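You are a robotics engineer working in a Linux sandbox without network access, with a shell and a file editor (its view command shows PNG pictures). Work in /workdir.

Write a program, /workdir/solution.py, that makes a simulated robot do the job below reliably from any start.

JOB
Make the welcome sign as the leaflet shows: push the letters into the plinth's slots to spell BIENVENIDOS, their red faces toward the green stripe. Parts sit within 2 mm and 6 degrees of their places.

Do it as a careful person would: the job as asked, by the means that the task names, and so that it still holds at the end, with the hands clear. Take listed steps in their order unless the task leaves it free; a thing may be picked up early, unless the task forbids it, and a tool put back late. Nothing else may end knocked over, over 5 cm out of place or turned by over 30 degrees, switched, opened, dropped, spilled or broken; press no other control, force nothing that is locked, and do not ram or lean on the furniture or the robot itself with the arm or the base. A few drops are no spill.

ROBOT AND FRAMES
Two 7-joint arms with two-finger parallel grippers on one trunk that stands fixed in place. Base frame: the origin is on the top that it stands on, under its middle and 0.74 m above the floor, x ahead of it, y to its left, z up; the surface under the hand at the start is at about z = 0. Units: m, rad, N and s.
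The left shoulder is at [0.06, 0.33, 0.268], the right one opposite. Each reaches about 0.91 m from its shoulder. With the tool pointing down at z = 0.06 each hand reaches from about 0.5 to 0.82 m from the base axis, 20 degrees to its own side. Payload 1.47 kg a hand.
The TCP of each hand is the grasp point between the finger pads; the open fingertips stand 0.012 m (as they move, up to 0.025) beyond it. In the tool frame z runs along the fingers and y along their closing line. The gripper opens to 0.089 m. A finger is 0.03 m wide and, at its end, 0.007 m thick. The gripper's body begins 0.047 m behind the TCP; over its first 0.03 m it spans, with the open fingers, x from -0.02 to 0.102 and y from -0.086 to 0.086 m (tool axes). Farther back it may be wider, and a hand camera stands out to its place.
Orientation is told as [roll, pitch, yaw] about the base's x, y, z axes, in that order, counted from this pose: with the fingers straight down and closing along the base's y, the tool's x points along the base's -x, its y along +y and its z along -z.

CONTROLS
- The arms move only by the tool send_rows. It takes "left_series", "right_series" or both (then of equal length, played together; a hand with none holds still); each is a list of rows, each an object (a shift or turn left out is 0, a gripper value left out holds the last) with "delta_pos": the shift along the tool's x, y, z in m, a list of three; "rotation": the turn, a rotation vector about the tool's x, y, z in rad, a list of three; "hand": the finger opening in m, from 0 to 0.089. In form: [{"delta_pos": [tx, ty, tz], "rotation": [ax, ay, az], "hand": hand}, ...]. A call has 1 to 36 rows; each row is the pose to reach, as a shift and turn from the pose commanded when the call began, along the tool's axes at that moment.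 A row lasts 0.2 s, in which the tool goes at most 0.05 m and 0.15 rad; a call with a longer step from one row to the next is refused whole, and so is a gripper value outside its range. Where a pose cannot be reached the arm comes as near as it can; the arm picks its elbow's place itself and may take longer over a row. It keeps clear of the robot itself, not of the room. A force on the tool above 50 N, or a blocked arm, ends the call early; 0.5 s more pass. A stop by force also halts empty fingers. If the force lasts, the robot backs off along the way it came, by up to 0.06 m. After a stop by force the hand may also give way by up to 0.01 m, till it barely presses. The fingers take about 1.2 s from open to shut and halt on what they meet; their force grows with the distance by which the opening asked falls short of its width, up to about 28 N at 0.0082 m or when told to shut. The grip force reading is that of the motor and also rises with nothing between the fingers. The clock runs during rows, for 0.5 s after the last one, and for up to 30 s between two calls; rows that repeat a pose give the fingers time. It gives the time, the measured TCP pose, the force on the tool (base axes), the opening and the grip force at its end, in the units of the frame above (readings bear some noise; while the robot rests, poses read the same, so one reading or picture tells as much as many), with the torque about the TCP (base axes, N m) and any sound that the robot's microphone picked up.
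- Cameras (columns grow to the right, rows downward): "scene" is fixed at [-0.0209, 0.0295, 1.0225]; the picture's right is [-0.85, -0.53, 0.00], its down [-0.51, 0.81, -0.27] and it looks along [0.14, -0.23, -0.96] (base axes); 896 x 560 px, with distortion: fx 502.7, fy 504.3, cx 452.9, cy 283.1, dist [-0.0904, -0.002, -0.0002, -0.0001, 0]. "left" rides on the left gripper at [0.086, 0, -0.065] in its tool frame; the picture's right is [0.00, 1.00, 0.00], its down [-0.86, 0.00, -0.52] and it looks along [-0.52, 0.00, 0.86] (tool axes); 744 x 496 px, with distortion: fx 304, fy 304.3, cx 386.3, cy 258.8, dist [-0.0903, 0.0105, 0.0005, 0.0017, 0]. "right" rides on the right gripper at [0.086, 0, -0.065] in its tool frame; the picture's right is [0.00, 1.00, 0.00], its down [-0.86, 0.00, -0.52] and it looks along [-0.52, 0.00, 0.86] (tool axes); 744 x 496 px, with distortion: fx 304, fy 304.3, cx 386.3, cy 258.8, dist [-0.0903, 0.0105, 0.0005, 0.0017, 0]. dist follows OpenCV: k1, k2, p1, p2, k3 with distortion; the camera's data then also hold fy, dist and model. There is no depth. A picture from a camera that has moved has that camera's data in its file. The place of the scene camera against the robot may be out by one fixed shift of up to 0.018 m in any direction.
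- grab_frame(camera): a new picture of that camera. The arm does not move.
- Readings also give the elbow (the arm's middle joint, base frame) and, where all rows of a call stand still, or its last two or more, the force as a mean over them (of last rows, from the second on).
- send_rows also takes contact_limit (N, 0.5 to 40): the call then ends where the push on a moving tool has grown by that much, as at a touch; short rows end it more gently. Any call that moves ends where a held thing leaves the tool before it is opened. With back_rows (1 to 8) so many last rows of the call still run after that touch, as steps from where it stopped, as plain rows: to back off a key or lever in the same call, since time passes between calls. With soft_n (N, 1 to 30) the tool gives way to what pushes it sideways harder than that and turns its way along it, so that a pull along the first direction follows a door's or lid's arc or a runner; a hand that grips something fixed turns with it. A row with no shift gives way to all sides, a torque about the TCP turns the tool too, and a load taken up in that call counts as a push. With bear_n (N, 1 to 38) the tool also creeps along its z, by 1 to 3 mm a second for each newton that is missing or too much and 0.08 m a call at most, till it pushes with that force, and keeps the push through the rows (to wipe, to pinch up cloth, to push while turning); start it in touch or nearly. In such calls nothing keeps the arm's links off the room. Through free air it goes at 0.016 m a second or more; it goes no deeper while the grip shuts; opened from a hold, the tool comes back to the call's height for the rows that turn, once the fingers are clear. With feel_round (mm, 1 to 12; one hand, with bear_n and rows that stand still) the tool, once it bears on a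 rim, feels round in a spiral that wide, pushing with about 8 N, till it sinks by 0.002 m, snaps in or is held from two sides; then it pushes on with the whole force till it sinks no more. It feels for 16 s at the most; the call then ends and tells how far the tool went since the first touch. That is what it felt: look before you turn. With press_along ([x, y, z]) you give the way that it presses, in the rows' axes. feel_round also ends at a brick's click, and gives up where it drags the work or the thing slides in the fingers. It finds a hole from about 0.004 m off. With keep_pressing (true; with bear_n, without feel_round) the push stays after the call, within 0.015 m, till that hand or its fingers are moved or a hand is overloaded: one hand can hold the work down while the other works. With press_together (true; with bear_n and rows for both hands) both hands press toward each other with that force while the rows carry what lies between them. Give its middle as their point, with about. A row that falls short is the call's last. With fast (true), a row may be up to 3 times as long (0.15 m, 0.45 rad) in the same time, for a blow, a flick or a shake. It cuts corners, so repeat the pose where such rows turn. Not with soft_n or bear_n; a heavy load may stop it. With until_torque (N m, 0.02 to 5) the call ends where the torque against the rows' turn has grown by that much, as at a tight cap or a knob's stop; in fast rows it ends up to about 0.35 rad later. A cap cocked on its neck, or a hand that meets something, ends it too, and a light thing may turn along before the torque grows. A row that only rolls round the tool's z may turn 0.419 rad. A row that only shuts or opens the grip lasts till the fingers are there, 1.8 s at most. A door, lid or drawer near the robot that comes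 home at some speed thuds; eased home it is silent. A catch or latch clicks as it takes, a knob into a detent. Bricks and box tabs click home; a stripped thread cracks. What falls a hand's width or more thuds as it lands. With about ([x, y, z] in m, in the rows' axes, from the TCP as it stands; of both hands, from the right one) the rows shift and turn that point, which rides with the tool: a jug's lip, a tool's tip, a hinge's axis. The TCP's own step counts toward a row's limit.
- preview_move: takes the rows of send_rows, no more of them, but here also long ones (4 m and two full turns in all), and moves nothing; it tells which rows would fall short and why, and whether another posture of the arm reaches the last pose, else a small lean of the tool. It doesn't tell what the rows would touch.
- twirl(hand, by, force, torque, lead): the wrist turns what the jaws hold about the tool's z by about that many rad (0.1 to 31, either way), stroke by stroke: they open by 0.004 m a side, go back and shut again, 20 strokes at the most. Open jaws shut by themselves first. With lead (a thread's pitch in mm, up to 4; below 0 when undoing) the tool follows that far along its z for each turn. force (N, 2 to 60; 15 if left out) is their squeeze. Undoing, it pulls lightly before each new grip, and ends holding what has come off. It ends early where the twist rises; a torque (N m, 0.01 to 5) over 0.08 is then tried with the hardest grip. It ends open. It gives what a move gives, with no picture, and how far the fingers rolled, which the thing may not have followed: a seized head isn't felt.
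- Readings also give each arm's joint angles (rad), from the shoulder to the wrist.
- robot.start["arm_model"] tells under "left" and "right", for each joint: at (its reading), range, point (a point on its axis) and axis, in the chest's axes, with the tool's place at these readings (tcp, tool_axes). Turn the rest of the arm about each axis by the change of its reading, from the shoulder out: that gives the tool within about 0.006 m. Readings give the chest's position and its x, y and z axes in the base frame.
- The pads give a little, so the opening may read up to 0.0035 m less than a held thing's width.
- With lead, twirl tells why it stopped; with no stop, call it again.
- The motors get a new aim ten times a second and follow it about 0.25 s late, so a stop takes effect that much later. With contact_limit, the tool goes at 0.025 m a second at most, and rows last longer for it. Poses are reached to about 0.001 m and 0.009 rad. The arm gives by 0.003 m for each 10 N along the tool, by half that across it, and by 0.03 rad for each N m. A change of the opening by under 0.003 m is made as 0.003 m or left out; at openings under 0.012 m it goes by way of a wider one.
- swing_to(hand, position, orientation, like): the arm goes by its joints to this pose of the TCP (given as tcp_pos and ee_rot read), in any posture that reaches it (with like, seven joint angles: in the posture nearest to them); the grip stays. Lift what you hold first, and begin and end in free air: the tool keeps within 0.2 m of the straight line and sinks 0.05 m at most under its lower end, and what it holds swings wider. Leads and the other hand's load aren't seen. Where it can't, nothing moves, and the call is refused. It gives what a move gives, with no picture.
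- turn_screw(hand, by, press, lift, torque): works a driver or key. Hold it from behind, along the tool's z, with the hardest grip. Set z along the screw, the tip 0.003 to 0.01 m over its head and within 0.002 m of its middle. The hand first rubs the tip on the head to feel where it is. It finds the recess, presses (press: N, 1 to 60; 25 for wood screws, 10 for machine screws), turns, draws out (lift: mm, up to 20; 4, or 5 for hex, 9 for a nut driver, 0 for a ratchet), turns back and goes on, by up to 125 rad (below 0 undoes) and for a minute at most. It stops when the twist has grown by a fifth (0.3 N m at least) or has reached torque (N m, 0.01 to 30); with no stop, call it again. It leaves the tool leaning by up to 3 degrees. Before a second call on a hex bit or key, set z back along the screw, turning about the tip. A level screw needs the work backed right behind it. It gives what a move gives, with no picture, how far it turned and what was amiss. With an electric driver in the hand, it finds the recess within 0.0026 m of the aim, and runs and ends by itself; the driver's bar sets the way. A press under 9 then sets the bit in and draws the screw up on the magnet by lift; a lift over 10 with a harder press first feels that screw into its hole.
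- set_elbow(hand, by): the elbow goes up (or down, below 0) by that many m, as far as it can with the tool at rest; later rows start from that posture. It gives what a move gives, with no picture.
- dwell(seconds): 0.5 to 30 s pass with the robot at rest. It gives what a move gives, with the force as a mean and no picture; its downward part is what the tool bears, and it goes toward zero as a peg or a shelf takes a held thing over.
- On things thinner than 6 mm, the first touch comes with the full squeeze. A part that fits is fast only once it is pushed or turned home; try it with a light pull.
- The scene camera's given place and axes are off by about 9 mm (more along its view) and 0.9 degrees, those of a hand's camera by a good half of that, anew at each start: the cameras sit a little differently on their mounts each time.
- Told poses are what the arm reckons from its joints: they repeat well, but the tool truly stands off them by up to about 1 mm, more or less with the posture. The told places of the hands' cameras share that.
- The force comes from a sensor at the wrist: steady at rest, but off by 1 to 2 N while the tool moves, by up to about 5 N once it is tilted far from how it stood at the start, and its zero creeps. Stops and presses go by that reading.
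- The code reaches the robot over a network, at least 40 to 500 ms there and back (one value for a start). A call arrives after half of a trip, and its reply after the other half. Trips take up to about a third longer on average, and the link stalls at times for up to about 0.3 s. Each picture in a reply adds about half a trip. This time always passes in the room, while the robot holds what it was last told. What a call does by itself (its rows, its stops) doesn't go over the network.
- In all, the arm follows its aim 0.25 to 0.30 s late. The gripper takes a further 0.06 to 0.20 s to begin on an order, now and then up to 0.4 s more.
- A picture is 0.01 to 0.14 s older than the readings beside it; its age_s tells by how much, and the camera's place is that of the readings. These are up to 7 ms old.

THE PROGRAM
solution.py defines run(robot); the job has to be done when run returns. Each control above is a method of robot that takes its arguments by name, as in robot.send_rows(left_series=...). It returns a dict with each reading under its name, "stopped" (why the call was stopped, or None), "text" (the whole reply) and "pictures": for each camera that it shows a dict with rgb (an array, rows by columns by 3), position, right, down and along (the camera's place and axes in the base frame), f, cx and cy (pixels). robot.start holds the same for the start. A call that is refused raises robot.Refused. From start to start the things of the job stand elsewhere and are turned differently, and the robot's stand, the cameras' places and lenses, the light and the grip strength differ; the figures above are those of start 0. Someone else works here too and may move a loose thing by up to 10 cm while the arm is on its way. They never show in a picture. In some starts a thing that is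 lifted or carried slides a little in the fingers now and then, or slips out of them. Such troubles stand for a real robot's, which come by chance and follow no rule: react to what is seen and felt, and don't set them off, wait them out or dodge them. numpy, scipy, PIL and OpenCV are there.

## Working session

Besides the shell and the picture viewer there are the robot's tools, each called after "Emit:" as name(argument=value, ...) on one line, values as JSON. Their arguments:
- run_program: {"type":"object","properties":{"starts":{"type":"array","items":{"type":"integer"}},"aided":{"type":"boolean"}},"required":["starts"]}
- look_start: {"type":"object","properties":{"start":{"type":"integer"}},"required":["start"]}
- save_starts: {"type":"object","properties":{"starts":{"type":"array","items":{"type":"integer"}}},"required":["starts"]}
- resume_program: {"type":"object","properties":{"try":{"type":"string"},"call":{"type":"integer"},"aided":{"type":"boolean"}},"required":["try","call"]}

Start 0 reads:
clock: 0.0
left_tcp_pos: [0.3841, -0.0734, 0.3291]
left_ee_rot: [0.002, 0.0, 0.0]
left_force: [0.0, 0.0, 0.0]
left_moment: [0.0, 0.0, 0.0]
left_finger_gap: 0.0889
left_finger_force: 0.1
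left_joint angles: [0.803, 0.136, 0.101, 1.587, -0.014, 1.421, -2.238]
left_elbow: [0.1201, 0.2599, 0.5511]
right_tcp_pos: [0.0659, -0.6237, 0.331]
right_ee_rot: [0.0, 0.0, 0.0]
right_force: [0.0, 0.0, 0.0]
right_moment: [0.0, 0.0, 0.0]
right_finger_gap: 0.0889
right_finger_force: 0.1
right_joint angles: [-1.424, -0.635, -0.089, 2.304, -0.052, 1.471, 1.651]
right_elbow: [0.036, -0.2, 0.5349]
chest position: [-0.0, 0.0001, 0.2678]
chest axes: [[1.0, 0.0, 0.0], [0.0, 1.0, 0.0], [0.0, 0.0, 1.0]]
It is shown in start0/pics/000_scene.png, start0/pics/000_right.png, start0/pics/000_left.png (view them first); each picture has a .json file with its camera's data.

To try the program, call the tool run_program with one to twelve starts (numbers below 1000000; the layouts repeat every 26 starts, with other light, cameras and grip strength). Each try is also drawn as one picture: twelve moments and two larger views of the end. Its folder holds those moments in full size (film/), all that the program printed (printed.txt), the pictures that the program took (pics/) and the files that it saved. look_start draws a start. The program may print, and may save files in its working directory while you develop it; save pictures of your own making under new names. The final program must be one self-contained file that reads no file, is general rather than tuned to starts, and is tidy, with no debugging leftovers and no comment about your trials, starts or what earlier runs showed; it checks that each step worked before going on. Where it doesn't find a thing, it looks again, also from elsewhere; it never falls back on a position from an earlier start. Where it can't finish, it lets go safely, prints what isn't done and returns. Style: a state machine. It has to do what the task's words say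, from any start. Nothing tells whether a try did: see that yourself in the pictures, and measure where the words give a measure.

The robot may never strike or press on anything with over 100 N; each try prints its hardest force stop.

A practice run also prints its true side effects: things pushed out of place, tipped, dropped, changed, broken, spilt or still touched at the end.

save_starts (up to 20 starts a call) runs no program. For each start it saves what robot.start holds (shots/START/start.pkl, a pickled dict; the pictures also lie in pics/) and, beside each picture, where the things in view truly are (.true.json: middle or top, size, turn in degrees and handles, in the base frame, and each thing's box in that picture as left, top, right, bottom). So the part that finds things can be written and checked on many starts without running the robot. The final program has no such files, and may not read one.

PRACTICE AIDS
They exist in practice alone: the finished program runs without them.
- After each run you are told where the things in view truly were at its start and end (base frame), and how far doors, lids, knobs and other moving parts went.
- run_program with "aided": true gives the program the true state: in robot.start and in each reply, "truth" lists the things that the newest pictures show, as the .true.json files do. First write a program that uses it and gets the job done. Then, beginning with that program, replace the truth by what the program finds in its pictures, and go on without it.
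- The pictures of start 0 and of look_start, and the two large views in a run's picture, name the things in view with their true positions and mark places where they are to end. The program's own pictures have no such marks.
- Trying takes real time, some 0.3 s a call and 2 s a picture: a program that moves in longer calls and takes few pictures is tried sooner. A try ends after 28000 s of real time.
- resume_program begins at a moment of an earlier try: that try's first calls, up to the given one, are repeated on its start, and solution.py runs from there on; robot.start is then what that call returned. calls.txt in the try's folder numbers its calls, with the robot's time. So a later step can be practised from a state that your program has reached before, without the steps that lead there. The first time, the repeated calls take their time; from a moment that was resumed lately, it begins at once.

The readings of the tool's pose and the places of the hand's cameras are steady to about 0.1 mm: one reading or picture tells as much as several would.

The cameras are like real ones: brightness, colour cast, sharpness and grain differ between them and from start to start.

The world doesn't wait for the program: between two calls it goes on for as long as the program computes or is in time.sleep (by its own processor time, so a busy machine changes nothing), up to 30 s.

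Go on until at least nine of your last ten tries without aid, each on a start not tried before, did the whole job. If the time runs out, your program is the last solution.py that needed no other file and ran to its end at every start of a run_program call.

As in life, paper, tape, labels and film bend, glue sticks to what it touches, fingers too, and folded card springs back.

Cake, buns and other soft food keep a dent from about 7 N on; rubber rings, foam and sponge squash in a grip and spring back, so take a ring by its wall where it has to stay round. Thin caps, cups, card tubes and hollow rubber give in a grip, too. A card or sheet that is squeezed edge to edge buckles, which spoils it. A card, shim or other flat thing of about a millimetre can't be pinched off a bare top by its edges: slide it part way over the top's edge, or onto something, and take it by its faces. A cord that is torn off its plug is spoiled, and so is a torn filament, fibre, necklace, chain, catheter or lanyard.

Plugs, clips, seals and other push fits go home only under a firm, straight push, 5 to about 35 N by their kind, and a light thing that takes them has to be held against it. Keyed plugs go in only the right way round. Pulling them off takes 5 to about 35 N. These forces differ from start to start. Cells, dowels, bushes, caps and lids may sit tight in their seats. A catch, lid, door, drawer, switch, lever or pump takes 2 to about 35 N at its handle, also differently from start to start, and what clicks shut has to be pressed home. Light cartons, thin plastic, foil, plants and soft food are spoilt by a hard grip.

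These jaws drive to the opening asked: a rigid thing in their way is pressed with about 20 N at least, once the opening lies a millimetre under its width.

```bash
cd /workdir; ls -laR . | head -50; cat start0/pics/*.json; nproc; free -g; python3 -c "import numpy, scipy, cv2, PIL; print(numpy.__version__, scipy.__version__, cv2.__version__, PIL.__version__)"; python3 --version; pip list 2>/dev/null
```

```text
.:
total 16
drwxr-xr-x  4 agent agent 4096 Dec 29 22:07 .
drwxr-xr-x 22 root  root  4096 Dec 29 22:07 ..
drwxr-xr-x  2 agent agent 4096 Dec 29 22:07 pics
drwxr-xr-x  3 agent agent 4096 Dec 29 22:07 start0

./pics:
total 8
drwxr-xr-x 2 agent agent 4096 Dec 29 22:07 .
drwxr-xr-x 4 agent agent 4096 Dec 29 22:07 ..

./start0:
total 12
drwxr-xr-x 3 agent agent 4096 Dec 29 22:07 .
drwxr-xr-x 4 agent agent 4096 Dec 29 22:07 ..
drwxr-xr-x 2 agent agent 4096 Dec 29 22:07 pics

./start0/pics:
total 1648
drwxr-xr-x 2 agent agent   4096 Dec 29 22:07 .
drwxr-xr-x 3 agent agent   4096 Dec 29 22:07 ..
-rw-r--r-- 1 agent agent    273 Jan  1  1970 000_left.json
-rw-r--r-- 1 agent agent 488007 Jan  1  1970 000_left.png
-rw-r--r-- 1 agent agent    270 Jan  1  1970 000_right.json
-rw-r--r-- 1 agent agent 520549 Jan  1  1970 000_right.png
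-rw-r--r-- 1 agent agent    279 Jan  1  1970 000_scene.json
-rw-r--r-- 1 agent agent 647721 Jan  1  1970 000_scene.png
{"position": [0.2974, -0.0733, 0.3937], "right": [0.001, 1.0, 0.0028], "down": [0.8561, -0.0024, 0.5168], "along": [0.5168, 0.0019, -0.8561], "f": 304.0, "cx": 386.3, "cy": 258.8, "fy": 304.3, "dist": [-0.0903, 0.0105, 0.0005, 0.0017, 0], "model": "radial", "age_s": 0.132}{"position": [-0.0199, -0.6239, 0.3963], "right": [0.0015, 1.0, 0.0012], "down": [0.856, -0.002, 0.517], "along": [0.517, 0.0002, -0.856], "f": 304.0, "cx": 386.3, "cy": 258.8, "fy": 304.3, "dist": [-0.0903, 0.0105, 0.0005, 0.0017, 0], "model": "radial", "age_s": 0.116}{"position": [-0.0209, 0.0295, 1.0225], "right": [-0.8459, -0.5333, 0.0], "down": [-0.5135, 0.8145, -0.2699], "along": [0.144, -0.2284, -0.9629], "f": 502.7, "cx": 452.9, "cy": 283.1, "fy": 504.3, "dist": [-0.0904, -0.002, -0.0002, -0.0001, 0], "model": "radial", "age_s": 0.114}2
               total        used        free      shared  buff/cache   available
Mem:               3           0           3           0           0           3
Swap:              0           0           0
2.3.5 1.16.1 4.12.0 12.3.0
Python 3.13.15
```

View /workdir/start0/pics/000_scene.png

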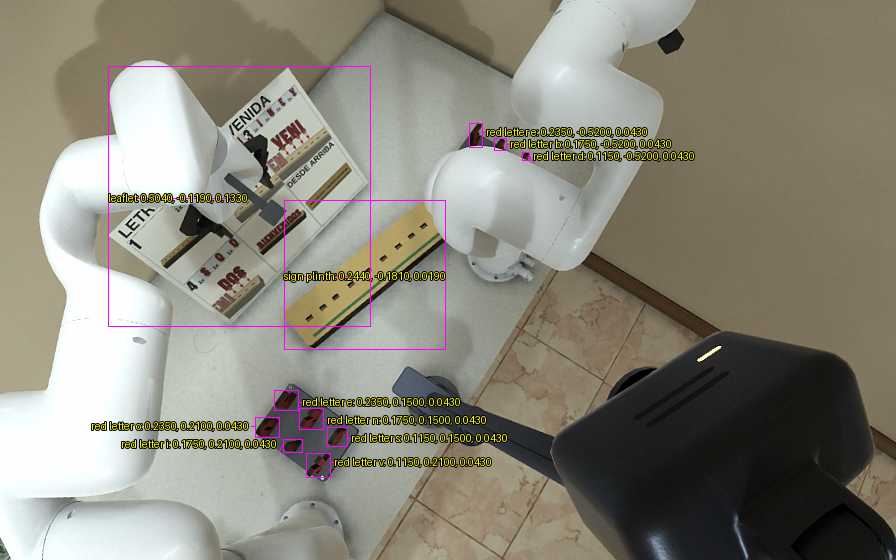

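View /workdir/start0/pics/000_right.png

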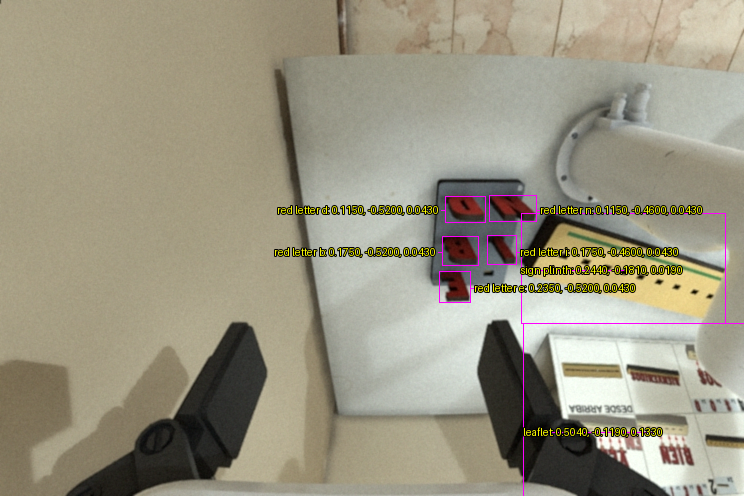

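View /workdir/start0/pics/000_left.png

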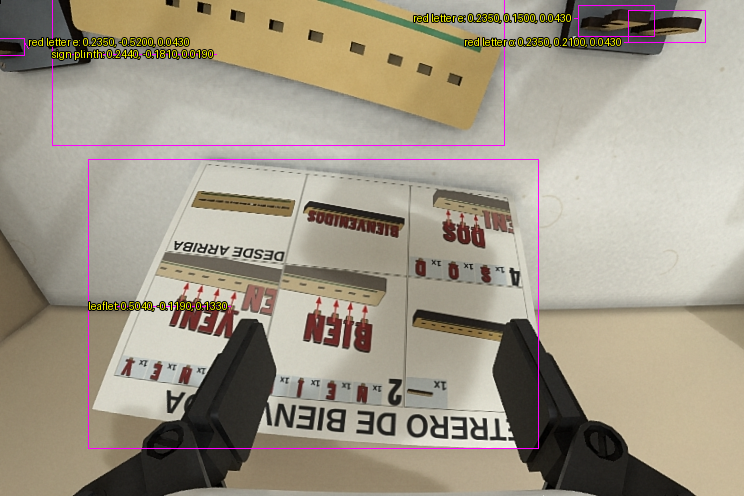

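Emit:
save_starts(starts=[0,1,2,3,4,5,6,7,8,9,10,11,12,13,14,15,16,17,18,19])

```text
shots/0: start.pkl, pics/000_scene.true.json, pics/000_right.true.json, pics/000_left.true.json
shots/1: start.pkl, pics/000_scene.true.json, pics/000_right.true.json, pics/000_left.true.json
shots/2: start.pkl, pics/000_scene.true.json, pics/000_right.true.json, pics/000_left.true.json
shots/3: start.pkl, pics/000_scene.true.json, pics/000_right.true.json, pics/000_left.true.json
shots/4: start.pkl, pics/000_scene.true.json, pics/000_right.true.json, pics/000_left.true.json
shots/5: start.pkl, pics/000_scene.true.json, pics/000_right.true.json, pics/000_left.true.json
shots/6: start.pkl, pics/000_scene.true.json, pics/000_right.true.json, pics/000_left.true.json
shots/7: start.pkl, pics/000_scene.true.json, pics/000_right.true.json, pics/000_left.true.json
shots/8: start.pkl, pics/000_scene.true.json, pics/000_right.true.json, pics/000_left.true.json
shots/9: start.pkl, pics/000_scene.true.json, pics/000_right.true.json, pics/000_left.true.json
shots/10: start.pkl, pics/000_scene.true.json, pics/000_right.true.json, pics/000_left.true.json
start 11: the simulator could not run this start; take another
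shots/12: start.pkl, pics/000_scene.true.json, pics/000_right.true.json, pics/000_left.true.json
shots/13: start.pkl, pics/000_scene.true.json, pics/000_right.true.json, pics/000_left.true.json
shots/14: start.pkl, pics/000_scene.true.json, pics/000_right.true.json, pics/000_left.true.json
shots/15: start.pkl, pics/000_scene.true.json, pics/000_right.true.json, pics/000_left.true.json
shots/16: start.pkl, pics/000_scene.true.json, pics/000_right.true.json, pics/000_left.true.json
shots/17: start.pkl, pics/000_scene.true.json, pics/000_right.true.json, pics/000_left.true.json
shots/18: start.pkl, pics/000_scene.true.json, pics/000_right.true.json, pics/000_left.true.json
shots/19: start.pkl, pics/000_scene.true.json, pics/000_right.true.json, pics/000_left.true.json
```

Emit:
look_start(start=1)

```text
clock: 0.0
left_tcp_pos: [0.3862, -0.0613, 0.3374]
left_ee_rot: [-0.002, 0.0, -0.002]
left_force: [0.0, 0.0, 0.0]
left_moment: [0.0, 0.0, 0.0]
left_finger_gap: 0.0889
left_finger_force: 0.1
left_joint angles: [0.796, 0.106, 0.086, 1.6, -0.009, 1.433, -2.262]
left_elbow: [0.1151, 0.2669, 0.554]
right_tcp_pos: [0.0659, -0.6235, 0.3359]
right_ee_rot: [0.0, 0.0, 0.0]
right_force: [0.0, 0.0, 0.0]
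right_moment: [0.0, 0.0, 0.0]
right_finger_gap: 0.0889
right_finger_force: 0.0
right_joint angles: [-1.433, -0.632, -0.082, 2.288, -0.049, 1.485, 1.646]
right_elbow: [0.0382, -0.2009, 0.5351]
chest position: [0.0, 0.0001, 0.2682]
chest axes: [[1.0, 0.0, 0.0], [0.0, 1.0, 0.0], [0.0, 0.0, 1.0]]
head pan, tilt: [-0.311, 1.082]
pictures: runs/002_start1/pics/000_scene.png, runs/002_start1/pics/000_right.png, runs/002_start1/pics/000_left.png
```

```bash
cd /workdir; ls shots/0 shots/0/pics runs runs/*; cat shots/0/pics/000_scene.true.json; echo; python3 -c "
import pickle
d=pickle.load(open('shots/0/start.pkl','rb'))
for k,v in d.items():
    if k=='pictures':
        for c,p in v.items(): print(c,{a:(b if a!='rgb' else b.shape) for a,b in p.items()})
    else: print(k,repr(v))
"
```

```text
runs:
002_start1

runs/002_start1:
pics

shots/0:
pics
start.pkl

shots/0/pics:
000_left.json
000_left.png
000_left.true.json
000_right.json
000_right.png
000_right.true.json
000_scene.json
000_scene.png
000_scene.true.json
{"time_s": 0.0, "things": [{"name": "sign plinth", "centre": [0.244, -0.181, 0.019], "size": [0.445, 0.09, 0.038], "yaw": -106.0, "tilt": 0, "foot_top_z": [0.0, 0.038], "box": [284, 200, 445, 349]}, {"name": "red letter b", "centre": [0.175, -0.52, 0.043], "size": [0.035, 0.009, 0.073], "yaw": -90.0, "tilt": 0, "foot_top_z": [0.007, 0.08], "box": [494, 138, 506, 150]}, {"name": "red letter i", "centre": [0.175, 0.21, 0.043], "size": [0.022, 0.009, 0.073], "yaw": -90.0, "tilt": 0, "foot_top_z": [0.007, 0.08], "box": [283, 439, 302, 452]}, {"name": "red letter e", "centre": [0.235, 0.15, 0.043], "size": [0.032, 0.009, 0.073], "yaw": -90.0, "tilt": 0, "foot_top_z": [0.007, 0.08], "box": [274, 390, 298, 410]}, {"name": "red letter n", "centre": [0.115, -0.46, 0.043], "size":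 [0.037, 0.009, 0.073], "yaw": -90.0, "tilt": 0, "foot_top_z": [0.007, 0.08]}, {"name": "red letter v", "centre": [0.115, 0.21, 0.043], "size": [0.039, 0.009, 0.073], "yaw": -90.0, "tilt": 0, "foot_top_z": [0.007, 0.08], "box": [306, 453, 330, 477]}, {"name": "red letter e", "centre": [0.235, -0.52, 0.043], "size": [0.032, 0.009, 0.073], "yaw": -90.0, "tilt": 0, "foot_top_z": [0.007, 0.08], "box": [469, 123, 482, 147]}, {"name": "red letter n", "centre": [0.175, 0.15, 0.043], "size": [0.037, 0.009, 0.073], "yaw": -90.0, "tilt": 0, "foot_top_z": [0.007, 0.08], "box": [299, 408, 323, 429]}, {"name": "red letter i", "centre": [0.175, -0.46, 0.043], "size": [0.022, 0.009, 0.073], "yaw": -90.0, "tilt": 0, "foot_top_z": [0.007, 0.08]}, {"name": "red letter d", "centre": [0.115, -0.52, 0.043], "size": [0.034, 0.009, 0.073], "yaw": -90.0, "tilt": 0, "foot_top_z": [0.007, 0.08], "box": [522, 152, 529, 160]}, {"name": "red letter o", "centre": [0.235, 0.21, 0.043], "size": [0.034, 0.009, 0.073], "yaw": -90.0, "tilt": 0, "foot_top_z": [0.007, 0.08], "box": [255, 417, 279, 437]}, {"name": "red letter s", "centre": [0.115, 0.15, 0.043], "size": [0.033, 0.009, 0.073], "yaw": -90.0, "tilt": 0, "foot_top_z": [0.007, 0.08], "box": [327, 427, 347, 446]}, {"name": "leaflet", "centre": [0.504, -0.119, 0.133], "size": [0.42, 0.193, 0.265], "yaw": -97.0, "tilt": 0, "foot_top_z": [0.0, 0.265], "box": [108, 66, 370, 326]}]}
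stopped None
text 'clock: 0.0\nleft_tcp_pos: [0.3841, -0.0734, 0.3291]\nleft_ee_rot: [0.002, 0.0, 0.0]\nleft_force: [0.0, 0.0, 0.0]\nleft_moment: [0.0, 0.0, 0.0]\nleft_finger_gap: 0.0889\nleft_finger_force: 0.1\nleft_joint angles: [0.803, 0.136, 0.101, 1.587, -0.014, 1.421, -2.238]\nleft_elbow: [0.1201, 0.2599, 0.5511]\nright_tcp_pos: [0.0659, -0.6237, 0.331]\nright_ee_rot: [0.0, 0.0, 0.0]\nright_force: [0.0, 0.0, 0.0]\nright_moment: [0.0, 0.0, 0.0]\nright_finger_gap: 0.0889\nright_finger_force: 0.1\nright_joint angles: [-1.424, -0.635, -0.089, 2.304, -0.052, 1.471, 1.651]\nright_elbow: [0.036, -0.2, 0.5349]\nchest position: [-0.0, 0.0001, 0.2678]\nchest axes: [[1.0, 0.0, 0.0], [0.0, 1.0, 0.0], [0.0, 0.0, 1.0]]'
clock 0.0
left_tcp_pos [0.3841, -0.0734, 0.3291]
left_ee_rot [0.002, 0.0, 0.0]
left_force [0.0, 0.0, 0.0]
left_moment [0.0, 0.0, 0.0]
left_finger_gap 0.0889
left_finger_force 0.1
left_joint angles [0.803, 0.136, 0.101, 1.587, -0.014, 1.421, -2.238]
left_elbow [0.1201, 0.2599, 0.5511]
right_tcp_pos [0.0659, -0.6237, 0.331]
right_ee_rot [0.0, 0.0, 0.0]
right_force [0.0, 0.0, 0.0]
right_moment [0.0, 0.0, 0.0]
right_finger_gap 0.0889
right_finger_force 0.1
right_joint angles [-1.424, -0.635, -0.089, 2.304, -0.052, 1.471, 1.651]
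right_elbow [0.036, -0.2, 0.5349]
chest position [-0.0, 0.0001, 0.2678]
chest axes [[1.0, 0.0, 0.0], [0.0, 1.0, 0.0], [0.0, 0.0, 1.0]]
scene {'position': array([-0.0209,  0.0295,  1.0225]), 'right': array([-0.8459, -0.5333,  0.    ]), 'down': array([-0.5135,  0.8145, -0.2699]), 'along': array([ 0.144 , -0.2284, -0.9629]), 'f': 502.7, 'cx': 452.9, 'cy': 283.1, 'fy': 504.3, 'dist': array([-0.0904, -0.002 , -0.0002, -0.0001,  0.    ]), 'model': 'radial', 'age_s': 0.114, 'rgb': (560, 896, 3)}
right {'position': array([-0.0199, -0.6239,  0.3963]), 'right': array([0.0015, 1.    , 0.0012]), 'down': array([ 0.856, -0.002,  0.517]), 'along': array([ 5.17e-01,  2.00e-04, -8.56e-01]), 'f': 304.0, 'cx': 386.3, 'cy': 258.8, 'fy': 304.3, 'dist': array([-0.0903,  0.0105,  0.0005,  0.0017,  0.    ]), 'model': 'radial', 'age_s': 0.116, 'rgb': (496, 744, 3)}
left {'position': array([ 0.2974, -0.0733,  0.3937]), 'right': array([0.001 , 1.    , 0.0028]), 'down': array([ 0.8561, -0.0024,  0.5168]), 'along': array([ 0.5168,  0.0019, -0.8561]), 'f': 304.0, 'cx': 386.3, 'cy': 258.8, 'fy': 304.3, 'dist': array([-0.0903,  0.0105,  0.0005,  0.0017,  0.    ]), 'model': 'radial', 'age_s': 0.132, 'rgb': (496, 744, 3)}
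arm_model {'left': {'at': [0.80215, 0.13631, 0.10088, 1.58668, -0.01466, 1.42087, -2.23664], 'range': [[-3.05433, 3.05433], [-2.02458, 2.05949], [-3.05433, 3.05433], [-0.05236, 3.15905], [-3.05433, 3.05433], [-1.65806, 3.10669], [-3.05433, 3.05433]], 'point': [[0.06, 0.33, 0.0], [0.06, 0.33, 0.0], [0.0877, 0.3014, 0.2903], [0.1199, 0.2605, 0.2832], [0.3373, -0.0141, 0.3081], [0.3373, -0.0141, 0.3081], [0.3842, -0.0737, 0.211]], 'axis': [[0.0, 0.0, -1.0], [0.7189, 0.6952, 0.0], [-0.0945, 0.0977, -0.9907], [0.7846, 0.6199, -0.0137], [-0.6112, 0.7769, 0.151], [0.786, 0.6182, 0.0007], [0.0004, -0.0017, 1.0]], 'slides': [False, False, False, False, False, False, False], 'tcp': [0.3842, -0.0735, 0.0612], 'tool_axes': [[-1.0, -0.0006, 0.0004], [-0.0006, 1.0, 0.0017], [-0.0004, 0.0017, -1.0]]}, 'right': {'at': [-1.42384, -0.63582, -0.08919, 2.30418, -0.05306, 1.47149, 1.65126], 'range': [[-3.05433, 3.05433], [-2.02458, 2.05949], [-3.05433, 3.05433], [-0.05236, 3.15905], [-3.05433, 3.05433], [-1.65806, 3.10669], [-3.05433, 3.05433]], 'point': [[0.06, -0.33, 0.0], [0.06, -0.33, 0.0], [0.0345, -0.1579, 0.2358], [0.0361, -0.2002, 0.2668], [0.06, -0.5479, 0.3099], [0.06, -0.5479, 0.3099], [0.0661, -0.6236, 0.2129]], 'axis': [[0.0, 0.0, 1.0], [0.9892, 0.1465, 0.0], [-0.087, 0.5874, 0.8046], [0.9958, 0.075, 0.0529], [0.08, -0.9918, -0.0992], [0.9968, 0.0804, 0.0001], [0.0001, 0.0001, -1.0]], 'slides': [False, False, False, False, False, False, False], 'tcp': [0.0661, -0.6236, 0.0631], 'tool_axes': [[-1.0, 0.0, -0.0001], [0.0, 1.0, 0.0001], [0.0001, 0.0001, -1.0]]}}
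```

Emit:
save_starts(starts=[20,21,22,23,24,25,37,26,27,28])

```text
shots/20: start.pkl, pics/000_scene.true.json, pics/000_right.true.json, pics/000_left.true.json
shots/21: start.pkl, pics/000_scene.true.json, pics/000_right.true.json, pics/000_left.true.json
shots/22: start.pkl, pics/000_scene.true.json, pics/000_right.true.json, pics/000_left.true.json
shots/23: start.pkl, pics/000_scene.true.json, pics/000_right.true.json, pics/000_left.true.json
shots/24: start.pkl, pics/000_scene.true.json, pics/000_right.true.json, pics/000_left.true.json
shots/25: start.pkl, pics/000_scene.true.json, pics/000_right.true.json, pics/000_left.true.json
start 37: the simulator could not run this start; take another
shots/26: start.pkl, pics/000_scene.true.json, pics/000_right.true.json, pics/000_left.true.json
shots/27: start.pkl, pics/000_scene.true.json, pics/000_right.true.json, pics/000_left.true.json
shots/28: start.pkl, pics/000_scene.true.json, pics/000_right.true.json, pics/000_left.true.json
```

```bash
cd /workdir; cat > /tmp/summ.py <<'E'
import json,pickle,glob,os
for s in sorted(int(x) for x in os.listdir('shots')):
    if not os.path.exists(f'shots/{s}/start.pkl'): continue
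    d=pickle.load(open(f'shots/{s}/start.pkl','rb'))
    t=json.load(open(f'shots/{s}/pics/000_scene.true.json'))['things']
    print('==',s,'L',d['left_tcp_pos'],d['left_ee_rot'],'R',d['right_tcp_pos'],d['right_ee_rot'],'scene',d['scene']['position'] if 'scene' in d else d['pictures']['scene']['position'], 'chest',d['chest position'])
    print('   Lq',d['left_joint angles'],'Rq',d['right_joint angles'])
    print('   ',' '.join(f"{x['name'].split()[-1]}{x['centre']}@{x['yaw']:.0f}" for x in t if 'letter' not in x['name']), [x['size'] for x in t if 'letter' not in x['name']])
    print('   ',' '.join(f"{x['name'].split()[-1]}({x['centre'][0]:.3f},{x['centre'][1]:.3f})@{x['yaw']:.0f}" for x in t if 'letter' in x['name']), set((x['centre'][2],x['size'][2],x['size'][1]) for x in t if 'letter' in x['name']))
E
python3 /tmp/summ.py
```

```text
== 0 L [0.3841, -0.0734, 0.3291] [0.002, 0.0, 0.0] R [0.0659, -0.6237, 0.331] [0.0, 0.0, 0.0] scene [-0.0209  0.0295  1.0225] chest [-0.0, 0.0001, 0.2678]
   Lq [0.803, 0.136, 0.101, 1.587, -0.014, 1.421, -2.238] Rq [-1.424, -0.635, -0.089, 2.304, -0.052, 1.471, 1.651]
    plinth[0.244, -0.181, 0.019]@-106 leaflet[0.504, -0.119, 0.133]@-97 [[0.445, 0.09, 0.038], [0.42, 0.193, 0.265]]
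    b(0.175,-0.520)@-90 i(0.175,0.210)@-90 e(0.235,0.150)@-90 n(0.115,-0.460)@-90 v(0.115,0.210)@-90 e(0.235,-0.520)@-90 n(0.175,0.150)@-90 i(0.175,-0.460)@-90 d(0.115,-0.520)@-90 o(0.235,0.210)@-90 s(0.115,0.150)@-90 {(0.043, 0.073, 0.009)}
== 1 L [0.3862, -0.0613, 0.3374] [-0.002, 0.0, -0.002] R [0.0659, -0.6235, 0.3359] [0.0, 0.0, 0.0] scene [-0.085  -0.024   0.7621] chest [0.0, 0.0001, 0.2682]
   Lq [0.796, 0.106, 0.086, 1.6, -0.009, 1.433, -2.262] Rq [-1.433, -0.632, -0.082, 2.288, -0.049, 1.485, 1.646]
    plinth[0.241, -0.189, 0.019]@-81 leaflet[0.465, -0.161, 0.133]@-99 [[0.445, 0.09, 0.038], [0.42, 0.193, 0.265]]
    b(0.175,-0.520)@-90 i(0.175,0.210)@-90 e(0.235,0.150)@-90 n(0.115,-0.460)@-90 v(0.115,0.210)@-90 e(0.235,-0.520)@-90 n(0.175,0.150)@-90 i(0.175,-0.460)@-90 d(0.115,-0.520)@-90 o(0.235,0.210)@-90 s(0.115,0.150)@-90 {(0.043, 0.073, 0.009)}
== 2 L [0.3887, -0.0458, 0.2854] [0.0, 0.0, 0.0] R [0.0664, -0.6238, 0.3104] [0.0, 0.0, 0.0] scene [-0.0211 -0.3488  1.0349] chest [0.0, -0.0, 0.268]
   Lq [0.759, 0.07, 0.096, 1.792, -0.007, 1.279, -2.285] Rq [-1.471, -0.641, -0.058, 2.367, -0.035, 1.414, 1.63]
    plinth[0.301, -0.275, 0.019]@91 leaflet[0.508, -0.168, 0.133]@-92 [[0.445, 0.09, 0.038], [0.42, 0.193, 0.265]]
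    b(0.175,-0.520)@-90 i(0.175,0.210)@-90 e(0.235,0.150)@-90 n(0.115,-0.460)@-90 v(0.115,0.210)@-90 e(0.235,-0.520)@-90 n(0.175,0.150)@-90 i(0.175,-0.460)@-90 d(0.115,-0.520)@-90 o(0.235,0.210)@-90 s(0.115,0.150)@-90 {(0.043, 0.073, 0.009)}
== 3 L [0.4609, -0.0413, 0.2308] [0.0, 0.0, 0.0] R [0.0664, -0.6233, 0.2968] [0.002, 0.0, 0.002] scene [-0.0912 -0.0381  0.7619] chest [-0.0, 0.0001, 0.2683]
   Lq [0.623, 0.257, 0.14, 1.712, -0.038, 1.175, -2.368] Rq [-1.454, -0.642, -0.072, 2.407, -0.044, 1.377, 1.637]
    plinth[0.26, -0.15, 0.019]@81 leaflet[0.48, -0.135, 0.133]@-85 [[0.445, 0.09, 0.038], [0.42, 0.193, 0.265]]
    b(0.175,-0.520)@-90 i(0.175,0.210)@-90 e(0.235,0.150)@-90 n(0.115,-0.460)@-90 v(0.115,0.210)@-90 e(0.235,-0.520)@-90 n(0.175,0.150)@-90 i(0.175,-0.460)@-90 d(0.115,-0.520)@-90 o(0.235,0.210)@-90 s(0.115,0.150)@-90 {(0.043, 0.073, 0.009)}
== 4 L [0.462, -0.0239, 0.3378] [0.0, 0.0, 0.005] R [0.0665, -0.6238, 0.3029] [0.0, -0.002, -0.002] scene [-0.0031 -0.3617  1.0443] chest [0.0002, -0.0001, 0.268]
   Lq [0.456, 0.213, 0.309, 1.473, -0.065, 1.466, -2.37] Rq [-1.463, -0.642, -0.066, 2.389, -0.038, 1.393, 1.634]
    plinth[0.233, -0.121, 0.019]@108 leaflet[0.505, -0.089, 0.133]@-85 [[0.445, 0.09, 0.038], [0.42, 0.193, 0.265]]
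    b(0.175,-0.520)@-90 i(0.175,0.210)@-90 e(0.235,0.150)@-90 n(0.115,-0.460)@-90 v(0.115,0.210)@-90 e(0.235,-0.520)@-90 n(0.175,0.150)@-90 i(0.175,-0.460)@-90 d(0.115,-0.520)@-90 o(0.235,0.210)@-90 s(0.115,0.150)@-90 {(0.043, 0.073, 0.009)}
== 5 L [0.4611, -0.045, 0.2561] [-0.002, 0.0, 0.0] R [0.0666, -0.6239, 0.2843] [0.0, -0.001, 0.0] scene [-0.0853 -0.0248  0.762 ] chest [-0.0001, -0.0, 0.2679]
   Lq [0.644, 0.251, 0.122, 1.646, -0.031, 1.244, -2.368] Rq [-1.45, -0.644, -0.077, 2.443, -0.045, 1.34, 1.641]
    plinth[0.217, -0.172, 0.019]@-80 leaflet[0.512, -0.183, 0.133]@-87 [[0.445, 0.09, 0.038], [0.42, 0.193, 0.265]]
    b(0.175,-0.520)@-90 i(0.175,0.210)@-90 e(0.235,0.150)@-90 n(0.115,-0.460)@-90 v(0.115,0.210)@-90 e(0.235,-0.520)@-90 n(0.175,0.150)@-90 i(0.175,-0.460)@-90 d(0.115,-0.520)@-90 o(0.235,0.210)@-90 s(0.115,0.150)@-90 {(0.043, 0.073, 0.009)}
== 6 L [0.4626, -0.022, 0.2871] [0.0, 0.0, 0.0] R [0.066, -0.624, 0.3186] [0.0, 0.003, 0.009] scene [-0.0536  0.0187  1.0129] chest [0.0001, -0.0001, 0.268]
   Lq [0.532, 0.197, 0.209, 1.634, -0.042, 1.316, -2.393] Rq [-1.468, -0.637, -0.058, 2.342, -0.038, 1.436, 1.623]
    plinth[0.222, -0.182, 0.019]@-93 leaflet[0.437, -0.174, 0.133]@-100 [[0.445, 0.09, 0.038], [0.42, 0.193, 0.265]]
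    b(0.175,-0.520)@-90 i(0.175,0.210)@-90 e(0.235,0.150)@-90 n(0.115,-0.460)@-90 v(0.115,0.210)@-90 e(0.235,-0.520)@-90 n(0.175,0.150)@-90 i(0.175,-0.460)@-90 d(0.115,-0.520)@-90 o(0.235,0.210)@-90 s(0.115,0.150)@-90 {(0.043, 0.073, 0.009)}
== 7 L [0.3856, -0.0641, 0.3026] [0.0, 0.002, 0.001] R [0.066, -0.6235, 0.2927] [0.002, 0.0, 0.0] scene [-0.0915 -0.0175  0.756 ] chest [-0.0001, 0.0001, 0.2682]
   Lq [0.784, 0.112, 0.103, 1.693, -0.01, 1.339, -2.251] Rq [-1.457, -0.644, -0.072, 2.419, -0.044, 1.365, 1.637]
    plinth[0.233, -0.206, 0.019]@-78 leaflet[0.482, -0.258, 0.133]@-95 [[0.445, 0.09, 0.038], [0.42, 0.193, 0.265]]
    b(0.175,-0.520)@-90 i(0.175,0.210)@-90 e(0.235,0.150)@-90 n(0.115,-0.460)@-90 v(0.115,0.210)@-90 e(0.235,-0.520)@-90 n(0.175,0.150)@-90 i(0.175,-0.460)@-90 d(0.115,-0.520)@-90 o(0.235,0.210)@-90 s(0.115,0.150)@-90 {(0.043, 0.073, 0.009)}
== 8 L [0.4622, -0.0217, 0.3116] [0.0, 0.0, 0.0] R [0.0665, -0.6234, 0.3367] [0.002, 0.0, 0.003] scene [-0.092  -0.0275  0.7579] chest [-0.0001, -0.0001, 0.2679]
   Lq [0.6, 0.194, 0.134, 1.566, -0.026, 1.386, -2.405] Rq [-1.431, -0.634, -0.082, 2.286, -0.049, 1.487, 1.646]
    plinth[0.216, -0.208, 0.019]@93 leaflet[0.433, -0.077, 0.133]@-95 [[0.445, 0.09, 0.038], [0.42, 0.193, 0.265]]
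    b(0.175,-0.520)@-90 i(0.175,0.210)@-90 e(0.235,0.150)@-90 n(0.115,-0.460)@-90 v(0.115,0.210)@-90 e(0.235,-0.520)@-90 n(0.175,0.150)@-90 i(0.175,-0.460)@-90 d(0.115,-0.520)@-90 o(0.235,0.210)@-90 s(0.115,0.150)@-90 {(0.043, 0.073, 0.009)}
== 9 L [0.4572, -0.0717, 0.2297] [0.0, 0.0, 0.0] R [0.0657, -0.6234, 0.3117] [-0.002, -0.004, -0.002] scene [-0.0906 -0.0259  0.7584] chest [-0.0, -0.0002, 0.2679]
   Lq [0.628, 0.325, 0.192, 1.625, -0.065, 1.197, -2.307] Rq [-1.429, -0.644, -0.091, 2.365, -0.052, 1.417, 1.651]
    plinth[0.226, -0.156, 0.019]@-89 leaflet[0.497, -0.144, 0.133]@-94 [[0.445, 0.09, 0.038], [0.42, 0.193, 0.265]]
    b(0.175,-0.520)@-90 i(0.175,0.210)@-90 e(0.235,0.150)@-90 n(0.115,-0.460)@-90 v(0.115,0.210)@-90 e(0.235,-0.520)@-90 n(0.175,0.150)@-90 i(0.175,-0.460)@-90 d(0.115,-0.520)@-90 o(0.235,0.210)@-90 s(0.115,0.150)@-90 {(0.043, 0.073, 0.009)}
== 10 L [0.4584, -0.0638, 0.2307] [0.0, 0.0, 0.0] R [0.0665, -0.6231, 0.3154] [0.002, 0.0, 0.002] scene [-0.0519  0.0486  1.0109] chest [-0.0001, 0.0, 0.2679]
   Lq [0.625, 0.305, 0.182, 1.648, -0.059, 1.194, -2.323] Rq [-1.454, -0.641, -0.068, 2.353, -0.042, 1.429, 1.637]
    plinth[0.217, -0.147, 0.019]@99 leaflet[0.469, -0.11, 0.133]@-106 [[0.445, 0.09, 0.038], [0.42, 0.193, 0.265]]
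    b(0.175,-0.520)@-90 i(0.175,0.210)@-90 e(0.235,0.150)@-90 n(0.115,-0.460)@-90 v(0.115,0.210)@-90 e(0.235,-0.520)@-90 n(0.175,0.150)@-90 i(0.175,-0.460)@-90 d(0.115,-0.520)@-90 o(0.235,0.210)@-90 s(0.115,0.150)@-90 {(0.043, 0.073, 0.009)}
== 12 L [0.4617, -0.0288, 0.2595] [0.002, -0.002, -0.003] R [0.0661, -0.6239, 0.288] [-0.003, 0.003, 0.002] scene [-0.0991 -0.0324  0.7548] chest [0.0, -0.0002, 0.268]
   Lq [0.668, 0.213, 0.07, 1.686, -0.019, 1.243, -2.403] Rq [-1.429, -0.648, -0.089, 2.435, -0.059, 1.349, 1.653]
    plinth[0.202, -0.181, 0.019]@-81 leaflet[0.482, -0.124, 0.133]@-82 [[0.445, 0.09, 0.038], [0.42, 0.193, 0.265]]
    b(0.175,-0.520)@-90 i(0.175,0.210)@-90 e(0.235,0.150)@-90 n(0.115,-0.460)@-90 v(0.115,0.210)@-90 e(0.235,-0.520)@-90 n(0.175,0.150)@-90 i(0.175,-0.460)@-90 d(0.115,-0.520)@-90 o(0.235,0.210)@-90 s(0.115,0.150)@-90 {(0.043, 0.073, 0.009)}
== 13 L [0.4547, -0.086, 0.2967] [0.0, 0.0, 0.002] R [0.0664, -0.6241, 0.3228] [-0.002, 0.0, 0.0] scene [-0.0969 -0.0286  0.755 ] chest [0.0002, -0.0, 0.2681]
   Lq [0.618, 0.347, 0.244, 1.407, -0.084, 1.4, -2.278] Rq [-1.421, -0.639, -0.093, 2.33, -0.056, 1.449, 1.655]
    plinth[0.203, -0.192, 0.019]@-86 leaflet[0.469, -0.221, 0.133]@-97 [[0.445, 0.09, 0.038], [0.42, 0.193, 0.265]]
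    b(0.175,-0.520)@-90 i(0.175,0.210)@-90 e(0.235,0.150)@-90 n(0.115,-0.460)@-90 v(0.115,0.210)@-90 e(0.235,-0.520)@-90 n(0.175,0.150)@-90 i(0.175,-0.460)@-90 d(0.115,-0.520)@-90 o(0.235,0.210)@-90 s(0.115,0.150)@-90 {(0.043, 0.073, 0.009)}
== 14 L [0.4595, -0.0571, 0.2316] [0.0, -0.002, 0.0] R [0.0667, -0.6236, 0.3386] [0.0, 0.002, 0.0] scene [-0.011  -0.3912  1.0383] chest [-0.0, -0.0, 0.268]
   Lq [0.569, 0.295, 0.232, 1.665, -0.073, 1.189, -2.323] Rq [-1.436, -0.63, -0.077, 2.279, -0.047, 1.492, 1.646]
    plinth[0.24, -0.145, 0.019]@82 leaflet[0.505, -0.124, 0.133]@-84 [[0.445, 0.09, 0.038], [0.42, 0.193, 0.265]]
    b(0.175,-0.520)@-90 i(0.175,0.210)@-90 e(0.235,0.150)@-90 n(0.115,-0.460)@-90 v(0.115,0.210)@-90 e(0.235,-0.520)@-90 n(0.175,0.150)@-90 i(0.175,-0.460)@-90 d(0.115,-0.520)@-90 o(0.235,0.210)@-90 s(0.115,0.150)@-90 {(0.043, 0.073, 0.009)}
== 15 L [0.4622, -0.0298, 0.2908] [-0.002, 0.0, 0.002] R [0.066, -0.6239, 0.2817] [0.0, 0.0, 0.0] scene [-0.0985 -0.0317  0.7549] chest [-0.0001, -0.0001, 0.2679]
   Lq [0.559, 0.213, 0.194, 1.602, -0.042, 1.33, -2.382] Rq [-1.491, -0.642, -0.045, 2.45, -0.028, 1.332, 1.621]
    plinth[0.206, -0.207, 0.019]@89 leaflet[0.409, -0.225, 0.133]@-98 [[0.445, 0.09, 0.038], [0.42, 0.193, 0.265]]
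    b(0.175,-0.520)@-90 i(0.175,0.210)@-90 e(0.235,0.150)@-90 n(0.115,-0.460)@-90 v(0.115,0.210)@-90 e(0.235,-0.520)@-90 n(0.175,0.150)@-90 i(0.175,-0.460)@-90 d(0.115,-0.520)@-90 o(0.235,0.210)@-90 s(0.115,0.150)@-90 {(0.043, 0.073, 0.009)}
== 16 L [0.4625, -0.0141, 0.2643] [0.0, 0.0, 0.0] R [0.0662, -0.6235, 0.2641] [0.0, 0.0, 0.0] scene [-0.0859 -0.0285  0.7627] chest [-0.0001, -0.0001, 0.2681]
   Lq [0.52, 0.185, 0.206, 1.714, -0.038, 1.248, -2.407] Rq [-1.51, -0.639, -0.031, 2.499, -0.019, 1.281, 1.611]
    plinth[0.248, -0.181, 0.019]@-100 leaflet[0.487, -0.097, 0.133]@-94 [[0.445, 0.09, 0.038], [0.42, 0.193, 0.265]]
    b(0.175,-0.520)@-90 i(0.175,0.210)@-90 e(0.235,0.150)@-90 n(0.115,-0.460)@-90 v(0.115,0.210)@-90 e(0.235,-0.520)@-90 n(0.175,0.150)@-90 i(0.175,-0.460)@-90 d(0.115,-0.520)@-90 o(0.235,0.210)@-90 s(0.115,0.150)@-90 {(0.043, 0.073, 0.009)}
== 17 L [0.3869, -0.0567, 0.3597] [-0.002, 0.002, -0.002] R [0.0652, -0.6234, 0.3098] [0.0, 0.0, 0.0] scene [-0.0964 -0.0274  0.7549] chest [0.0002, -0.0, 0.2682]
   Lq [0.792, 0.106, 0.082, 1.536, -0.007, 1.499, -2.269] Rq [-1.429, -0.642, -0.091, 2.37, -0.056, 1.414, 1.649]
    plinth[0.221, -0.197, 0.019]@-90 leaflet[0.417, -0.258, 0.133]@-90 [[0.445, 0.09, 0.038], [0.42, 0.193, 0.265]]
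    b(0.175,-0.520)@-90 i(0.175,0.210)@-90 e(0.235,0.150)@-90 n(0.115,-0.460)@-90 v(0.115,0.210)@-90 e(0.235,-0.520)@-90 n(0.175,0.150)@-90 i(0.175,-0.460)@-90 d(0.115,-0.520)@-90 o(0.235,0.210)@-90 s(0.115,0.150)@-90 {(0.043, 0.073, 0.009)}
== 18 L [0.3883, -0.0499, 0.2559] [0.0, 0.0, 0.0] R [0.0658, -0.6231, 0.2558] [0.0, 0.0, 0.0] scene [-0.0898 -0.0214  0.7578] chest [0.0001, 0.0002, 0.2681]
   Lq [0.782, 0.091, 0.08, 1.852, -0.007, 1.199, -2.278] Rq [-1.52, -0.637, -0.023, 2.522, -0.016, 1.257, 1.606]
    plinth[0.194, -0.206, 0.019]@-92 leaflet[0.385, -0.054, 0.133]@-94 [[0.445, 0.09, 0.038], [0.42, 0.193, 0.265]]
    b(0.125,-0.520)@-90 i(0.125,0.210)@-90 e(0.185,0.150)@-90 n(0.065,-0.460)@-90 v(0.065,0.210)@-90 e(0.185,-0.520)@-90 n(0.125,0.150)@-90 i(0.125,-0.460)@-90 d(0.065,-0.520)@-90 o(0.185,0.210)@-90 s(0.065,0.150)@-90 {(0.043, 0.073, 0.009)}
== 19 L [0.4627, -0.0221, 0.2767] [0.0, -0.002, 0.0] R [0.1527, -0.6086, 0.2758] [0.0, 0.0, 0.0] scene [-0.1275 -0.1693  1.0145] chest [-0.0002, -0.0001, 0.2679]
   Lq [0.623, 0.195, 0.106, 1.662, -0.023, 1.285, -2.407] Rq [-0.473, -0.796, -0.572, 2.447, -0.401, 1.417, 2.311]
    plinth[0.211, -0.135, 0.019]@-96 leaflet[0.494, -0.095, 0.133]@-90 [[0.445, 0.09, 0.038], [0.42, 0.193, 0.265]]
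    b(0.175,-0.520)@-90 i(0.175,0.210)@-90 e(0.235,0.150)@-90 n(0.115,-0.460)@-90 v(0.115,0.210)@-90 e(0.235,-0.520)@-90 n(0.175,0.150)@-90 i(0.175,-0.460)@-90 d(0.115,-0.520)@-90 o(0.235,0.210)@-90 s(0.115,0.150)@-90 {(0.043, 0.073, 0.009)}
== 20 L [0.3859, -0.0666, 0.3317] [0.0, 0.0, 0.0] R [0.0664, -0.6233, 0.3476] [0.001, 0.0, 0.0] scene [-0.2744 -0.3512  1.3423] chest [-0.0, -0.0001, 0.2682]
   Lq [0.819, 0.12, 0.07, 1.599, -0.009, 1.422, -2.251] Rq [-1.433, -0.627, -0.08, 2.251, -0.047, 1.517, 1.646]
    plinth[0.233, -0.187, 0.019]@-89 leaflet[0.482, -0.108, 0.133]@-85 [[0.445, 0.09, 0.038], [0.42, 0.193, 0.265]]
    b(0.175,-0.520)@-90 i(0.175,0.210)@-90 e(0.235,0.150)@-90 n(0.115,-0.460)@-90 v(0.115,0.210)@-90 e(0.235,-0.520)@-90 n(0.175,0.150)@-90 i(0.175,-0.460)@-90 d(0.115,-0.520)@-90 o(0.235,0.210)@-90 s(0.115,0.150)@-90 {(0.043, 0.073, 0.009)}
== 21 L [0.386, -0.0631, 0.3383] [0.0, 0.0, 0.0] R [0.0664, -0.6237, 0.2996] [0.0, 0.0, 0.0] scene [-0.0865 -0.0172  0.7594] chest [0.0, -0.0002, 0.268]
   Lq [0.846, 0.113, 0.035, 1.59, -0.003, 1.44, -2.26] Rq [-1.487, -0.642, -0.047, 2.4, -0.028, 1.384, 1.623]
    plinth[0.219, -0.164, 0.019]@-90 leaflet[0.489, -0.161, 0.133]@-99 [[0.445, 0.09, 0.038], [0.42, 0.193, 0.265]]
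    b(0.175,-0.520)@-90 i(0.175,0.210)@-90 e(0.235,0.150)@-90 n(0.115,-0.460)@-90 v(0.115,0.210)@-90 e(0.235,-0.520)@-90 n(0.175,0.150)@-90 i(0.175,-0.460)@-90 d(0.115,-0.520)@-90 o(0.235,0.210)@-90 s(0.115,0.150)@-90 {(0.043, 0.073, 0.009)}
== 22 L [0.3899, -0.04, 0.2963] [0.0, 0.002, 0.003] R [0.0663, -0.6236, 0.2867] [0.0, 0.0, 0.0] scene [-0.0946 -0.0221  0.7548] chest [0.0001, -0.0003, 0.2679]
   Lq [0.763, 0.058, 0.082, 1.777, -0.003, 1.309, -2.293] Rq [-1.452, -0.644, -0.075, 2.436, -0.045, 1.347, 1.639]
    plinth[0.222, -0.167, 0.019]@-93 leaflet[0.446, -0.179, 0.133]@-87 [[0.445, 0.09, 0.038], [0.42, 0.193, 0.265]]
    b(0.175,-0.520)@-90 i(0.175,0.210)@-90 e(0.235,0.150)@-90 n(0.115,-0.460)@-90 v(0.115,0.210)@-90 e(0.235,-0.520)@-90 n(0.175,0.150)@-90 i(0.175,-0.460)@-90 d(0.115,-0.520)@-90 o(0.235,0.210)@-90 s(0.115,0.150)@-90 {(0.043, 0.073, 0.009)}
== 23 L [0.3867, -0.063, 0.3464] [0.0, 0.0, 0.0] R [0.0667, -0.6236, 0.2732] [0.0, -0.002, 0.003] scene [-0.0877 -0.0253  0.7603] chest [-0.0001, -0.0002, 0.2681]
   Lq [0.845, 0.115, 0.035, 1.564, -0.003, 1.463, -2.262] Rq [-1.496, -0.644, -0.042, 2.477, -0.024, 1.307, 1.614]
    plinth[0.222, -0.179, 0.019]@-89 leaflet[0.442, -0.128, 0.133]@-94 [[0.445, 0.09, 0.038], [0.42, 0.193, 0.265]]
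    b(0.175,-0.520)@-90 i(0.175,0.210)@-90 e(0.235,0.150)@-90 n(0.115,-0.460)@-90 v(0.115,0.210)@-90 e(0.235,-0.520)@-90 n(0.175,0.150)@-90 i(0.175,-0.460)@-90 d(0.115,-0.520)@-90 o(0.235,0.210)@-90 s(0.115,0.150)@-90 {(0.043, 0.073, 0.009)}
== 24 L [0.4628, -0.0012, 0.3596] [0.0, 0.0, 0.0] R [0.0664, -0.6235, 0.2783] [0.0, 0.0, 0.0] scene [-0.2851 -0.4205  1.3274] chest [-0.0001, -0.0001, 0.2679]
   Lq [0.492, 0.166, 0.222, 1.466, -0.037, 1.515, -2.428] Rq [-1.471, -0.642, -0.061, 2.461, -0.038, 1.323, 1.63]
    plinth[0.21, -0.197, 0.019]@-94 leaflet[0.486, -0.247, 0.133]@-83 [[0.445, 0.09, 0.038], [0.42, 0.193, 0.265]]
    b(0.175,-0.520)@-90 i(0.175,0.210)@-90 e(0.235,0.150)@-90 n(0.115,-0.460)@-90 v(0.115,0.210)@-90 e(0.235,-0.520)@-90 n(0.175,0.150)@-90 i(0.175,-0.460)@-90 d(0.115,-0.520)@-90 o(0.235,0.210)@-90 s(0.115,0.150)@-90 {(0.043, 0.073, 0.009)}
== 25 L [0.4624, -0.0096, 0.334] [-0.002, 0.0, 0.002] R [0.0664, -0.6239, 0.2901] [0.0, 0.0, 0.0] scene [-0.2787 -0.3598  1.3285] chest [-0.0, -0.0, 0.268]
   Lq [0.541, 0.171, 0.18, 1.531, -0.03, 1.442, -2.417] Rq [-1.496, -0.642, -0.042, 2.428, -0.024, 1.356, 1.618]
    plinth[0.255, -0.112, 0.019]@-77 leaflet[0.5, -0.138, 0.133]@-86 [[0.445, 0.09, 0.038], [0.42, 0.193, 0.265]]
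    b(0.175,-0.520)@-90 i(0.175,0.210)@-90 e(0.235,0.150)@-90 n(0.115,-0.460)@-90 v(0.115,0.210)@-90 e(0.235,-0.520)@-90 n(0.175,0.150)@-90 i(0.175,-0.460)@-90 d(0.115,-0.520)@-90 o(0.235,0.210)@-90 s(0.115,0.150)@-90 {(0.043, 0.073, 0.009)}
== 26 L [0.4593, -0.0592, 0.2311] [0.0, 0.0, 0.002] R [0.066, -0.6237, 0.3446] [0.0, 0.0, 0.0] scene [-0.3256 -0.3089  1.3199] chest [-0.0002, -0.0, 0.268]
   Lq [0.627, 0.297, 0.169, 1.66, -0.052, 1.19, -2.332] Rq [-1.435, -0.628, -0.08, 2.26, -0.047, 1.508, 1.646]
    plinth[0.244, -0.181, 0.019]@-106 leaflet[0.504, -0.119, 0.133]@-97 [[0.445, 0.09, 0.038], [0.42, 0.193, 0.265]]
    b(0.175,-0.520)@-90 i(0.175,0.210)@-90 e(0.235,0.150)@-90 n(0.115,-0.460)@-90 v(0.115,0.210)@-90 e(0.235,-0.520)@-90 n(0.175,0.150)@-90 i(0.175,-0.460)@-90 d(0.115,-0.520)@-90 o(0.235,0.210)@-90 s(0.115,0.150)@-90 {(0.043, 0.073, 0.009)}
== 27 L [0.4612, -0.0412, 0.2298] [0.0, 0.0, 0.002] R [0.0662, -0.6235, 0.3425] [0.0, -0.002, 0.002] scene [-0.0994 -0.0317  0.7544] chest [0.0, 0.0001, 0.2679]
   Lq [0.627, 0.258, 0.134, 1.714, -0.037, 1.173, -2.368] Rq [-1.435, -0.63, -0.08, 2.269, -0.045, 1.501, 1.644]
    plinth[0.241, -0.189, 0.019]@-81 leaflet[0.465, -0.161, 0.133]@-99 [[0.445, 0.09, 0.038], [0.42, 0.193, 0.265]]
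    b(0.175,-0.520)@-90 i(0.175,0.210)@-90 e(0.235,0.150)@-90 n(0.115,-0.460)@-90 v(0.115,0.210)@-90 e(0.235,-0.520)@-90 n(0.175,0.150)@-90 i(0.175,-0.460)@-90 d(0.115,-0.520)@-90 o(0.235,0.210)@-90 s(0.115,0.150)@-90 {(0.043, 0.073, 0.009)}
== 28 L [0.4612, -0.0407, 0.2308] [0.0, 0.0, 0.002] R [0.0665, -0.6236, 0.3555] [0.0, 0.0, 0.0] scene [-0.0898 -0.0304  0.7602] chest [0.0, -0.0, 0.2679]
   Lq [0.623, 0.257, 0.14, 1.714, -0.038, 1.175, -2.368] Rq [-1.436, -0.621, -0.077, 2.225, -0.045, 1.538, 1.644]
    plinth[0.301, -0.275, 0.019]@91 leaflet[0.508, -0.168, 0.133]@-92 [[0.445, 0.09, 0.038], [0.42, 0.193, 0.265]]
    b(0.175,-0.520)@-90 i(0.175,0.210)@-90 e(0.235,0.150)@-90 n(0.115,-0.460)@-90 v(0.115,0.210)@-90 e(0.235,-0.520)@-90 n(0.175,0.150)@-90 i(0.175,-0.460)@-90 d(0.115,-0.520)@-90 o(0.235,0.210)@-90 s(0.115,0.150)@-90 {(0.043, 0.073, 0.009)}
```

```bash
cd /workdir; cat > /tmp/mont.py <<'E'
import cv2,numpy as np,sys,pickle
def mont(files,out,cols,sc=1.0):
    ims=[cv2.imread(f) for f in files]
    ims=[cv2.resize(i,None,fx=sc,fy=sc,interpolation=cv2.INTER_AREA) for i in ims]
    h=max(i.shape[0] for i in ims);w=max(i.shape[1] for i in ims)
    rows=(len(ims)+cols-1)//cols
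    M=np.zeros((rows*h,cols*w,3),np.uint8)
    for k,i in enumerate(ims):
        M[k//cols*h:k//cols*h+i.shape[0],k%cols*w:k%cols*w+i.shape[1]]=i
    cv2.imwrite(out,M)
if __name__=='__main__':
    mont(sys.argv[4:],sys.argv[1],int(sys.argv[2]),float(sys.argv[3]))
E
mkdir -p dev; cp /tmp/mont.py dev/; python3 dev/mont.py dev/m1.png 3 0.7 shots/{1,2,3,4,5,6,18,19,20}/pics/000_scene.png;  python3 dev/mont.py dev/m2.png 3 0.8 shots/{1,2,3,4,5,6,18,19,20}/pics/000_right.png; python3 dev/mont.py dev/m3.png 3 0.8 shots/{1,2,3,4,5,6,18,19,20}/pics/000_left.png
```

```text
(no output)
```

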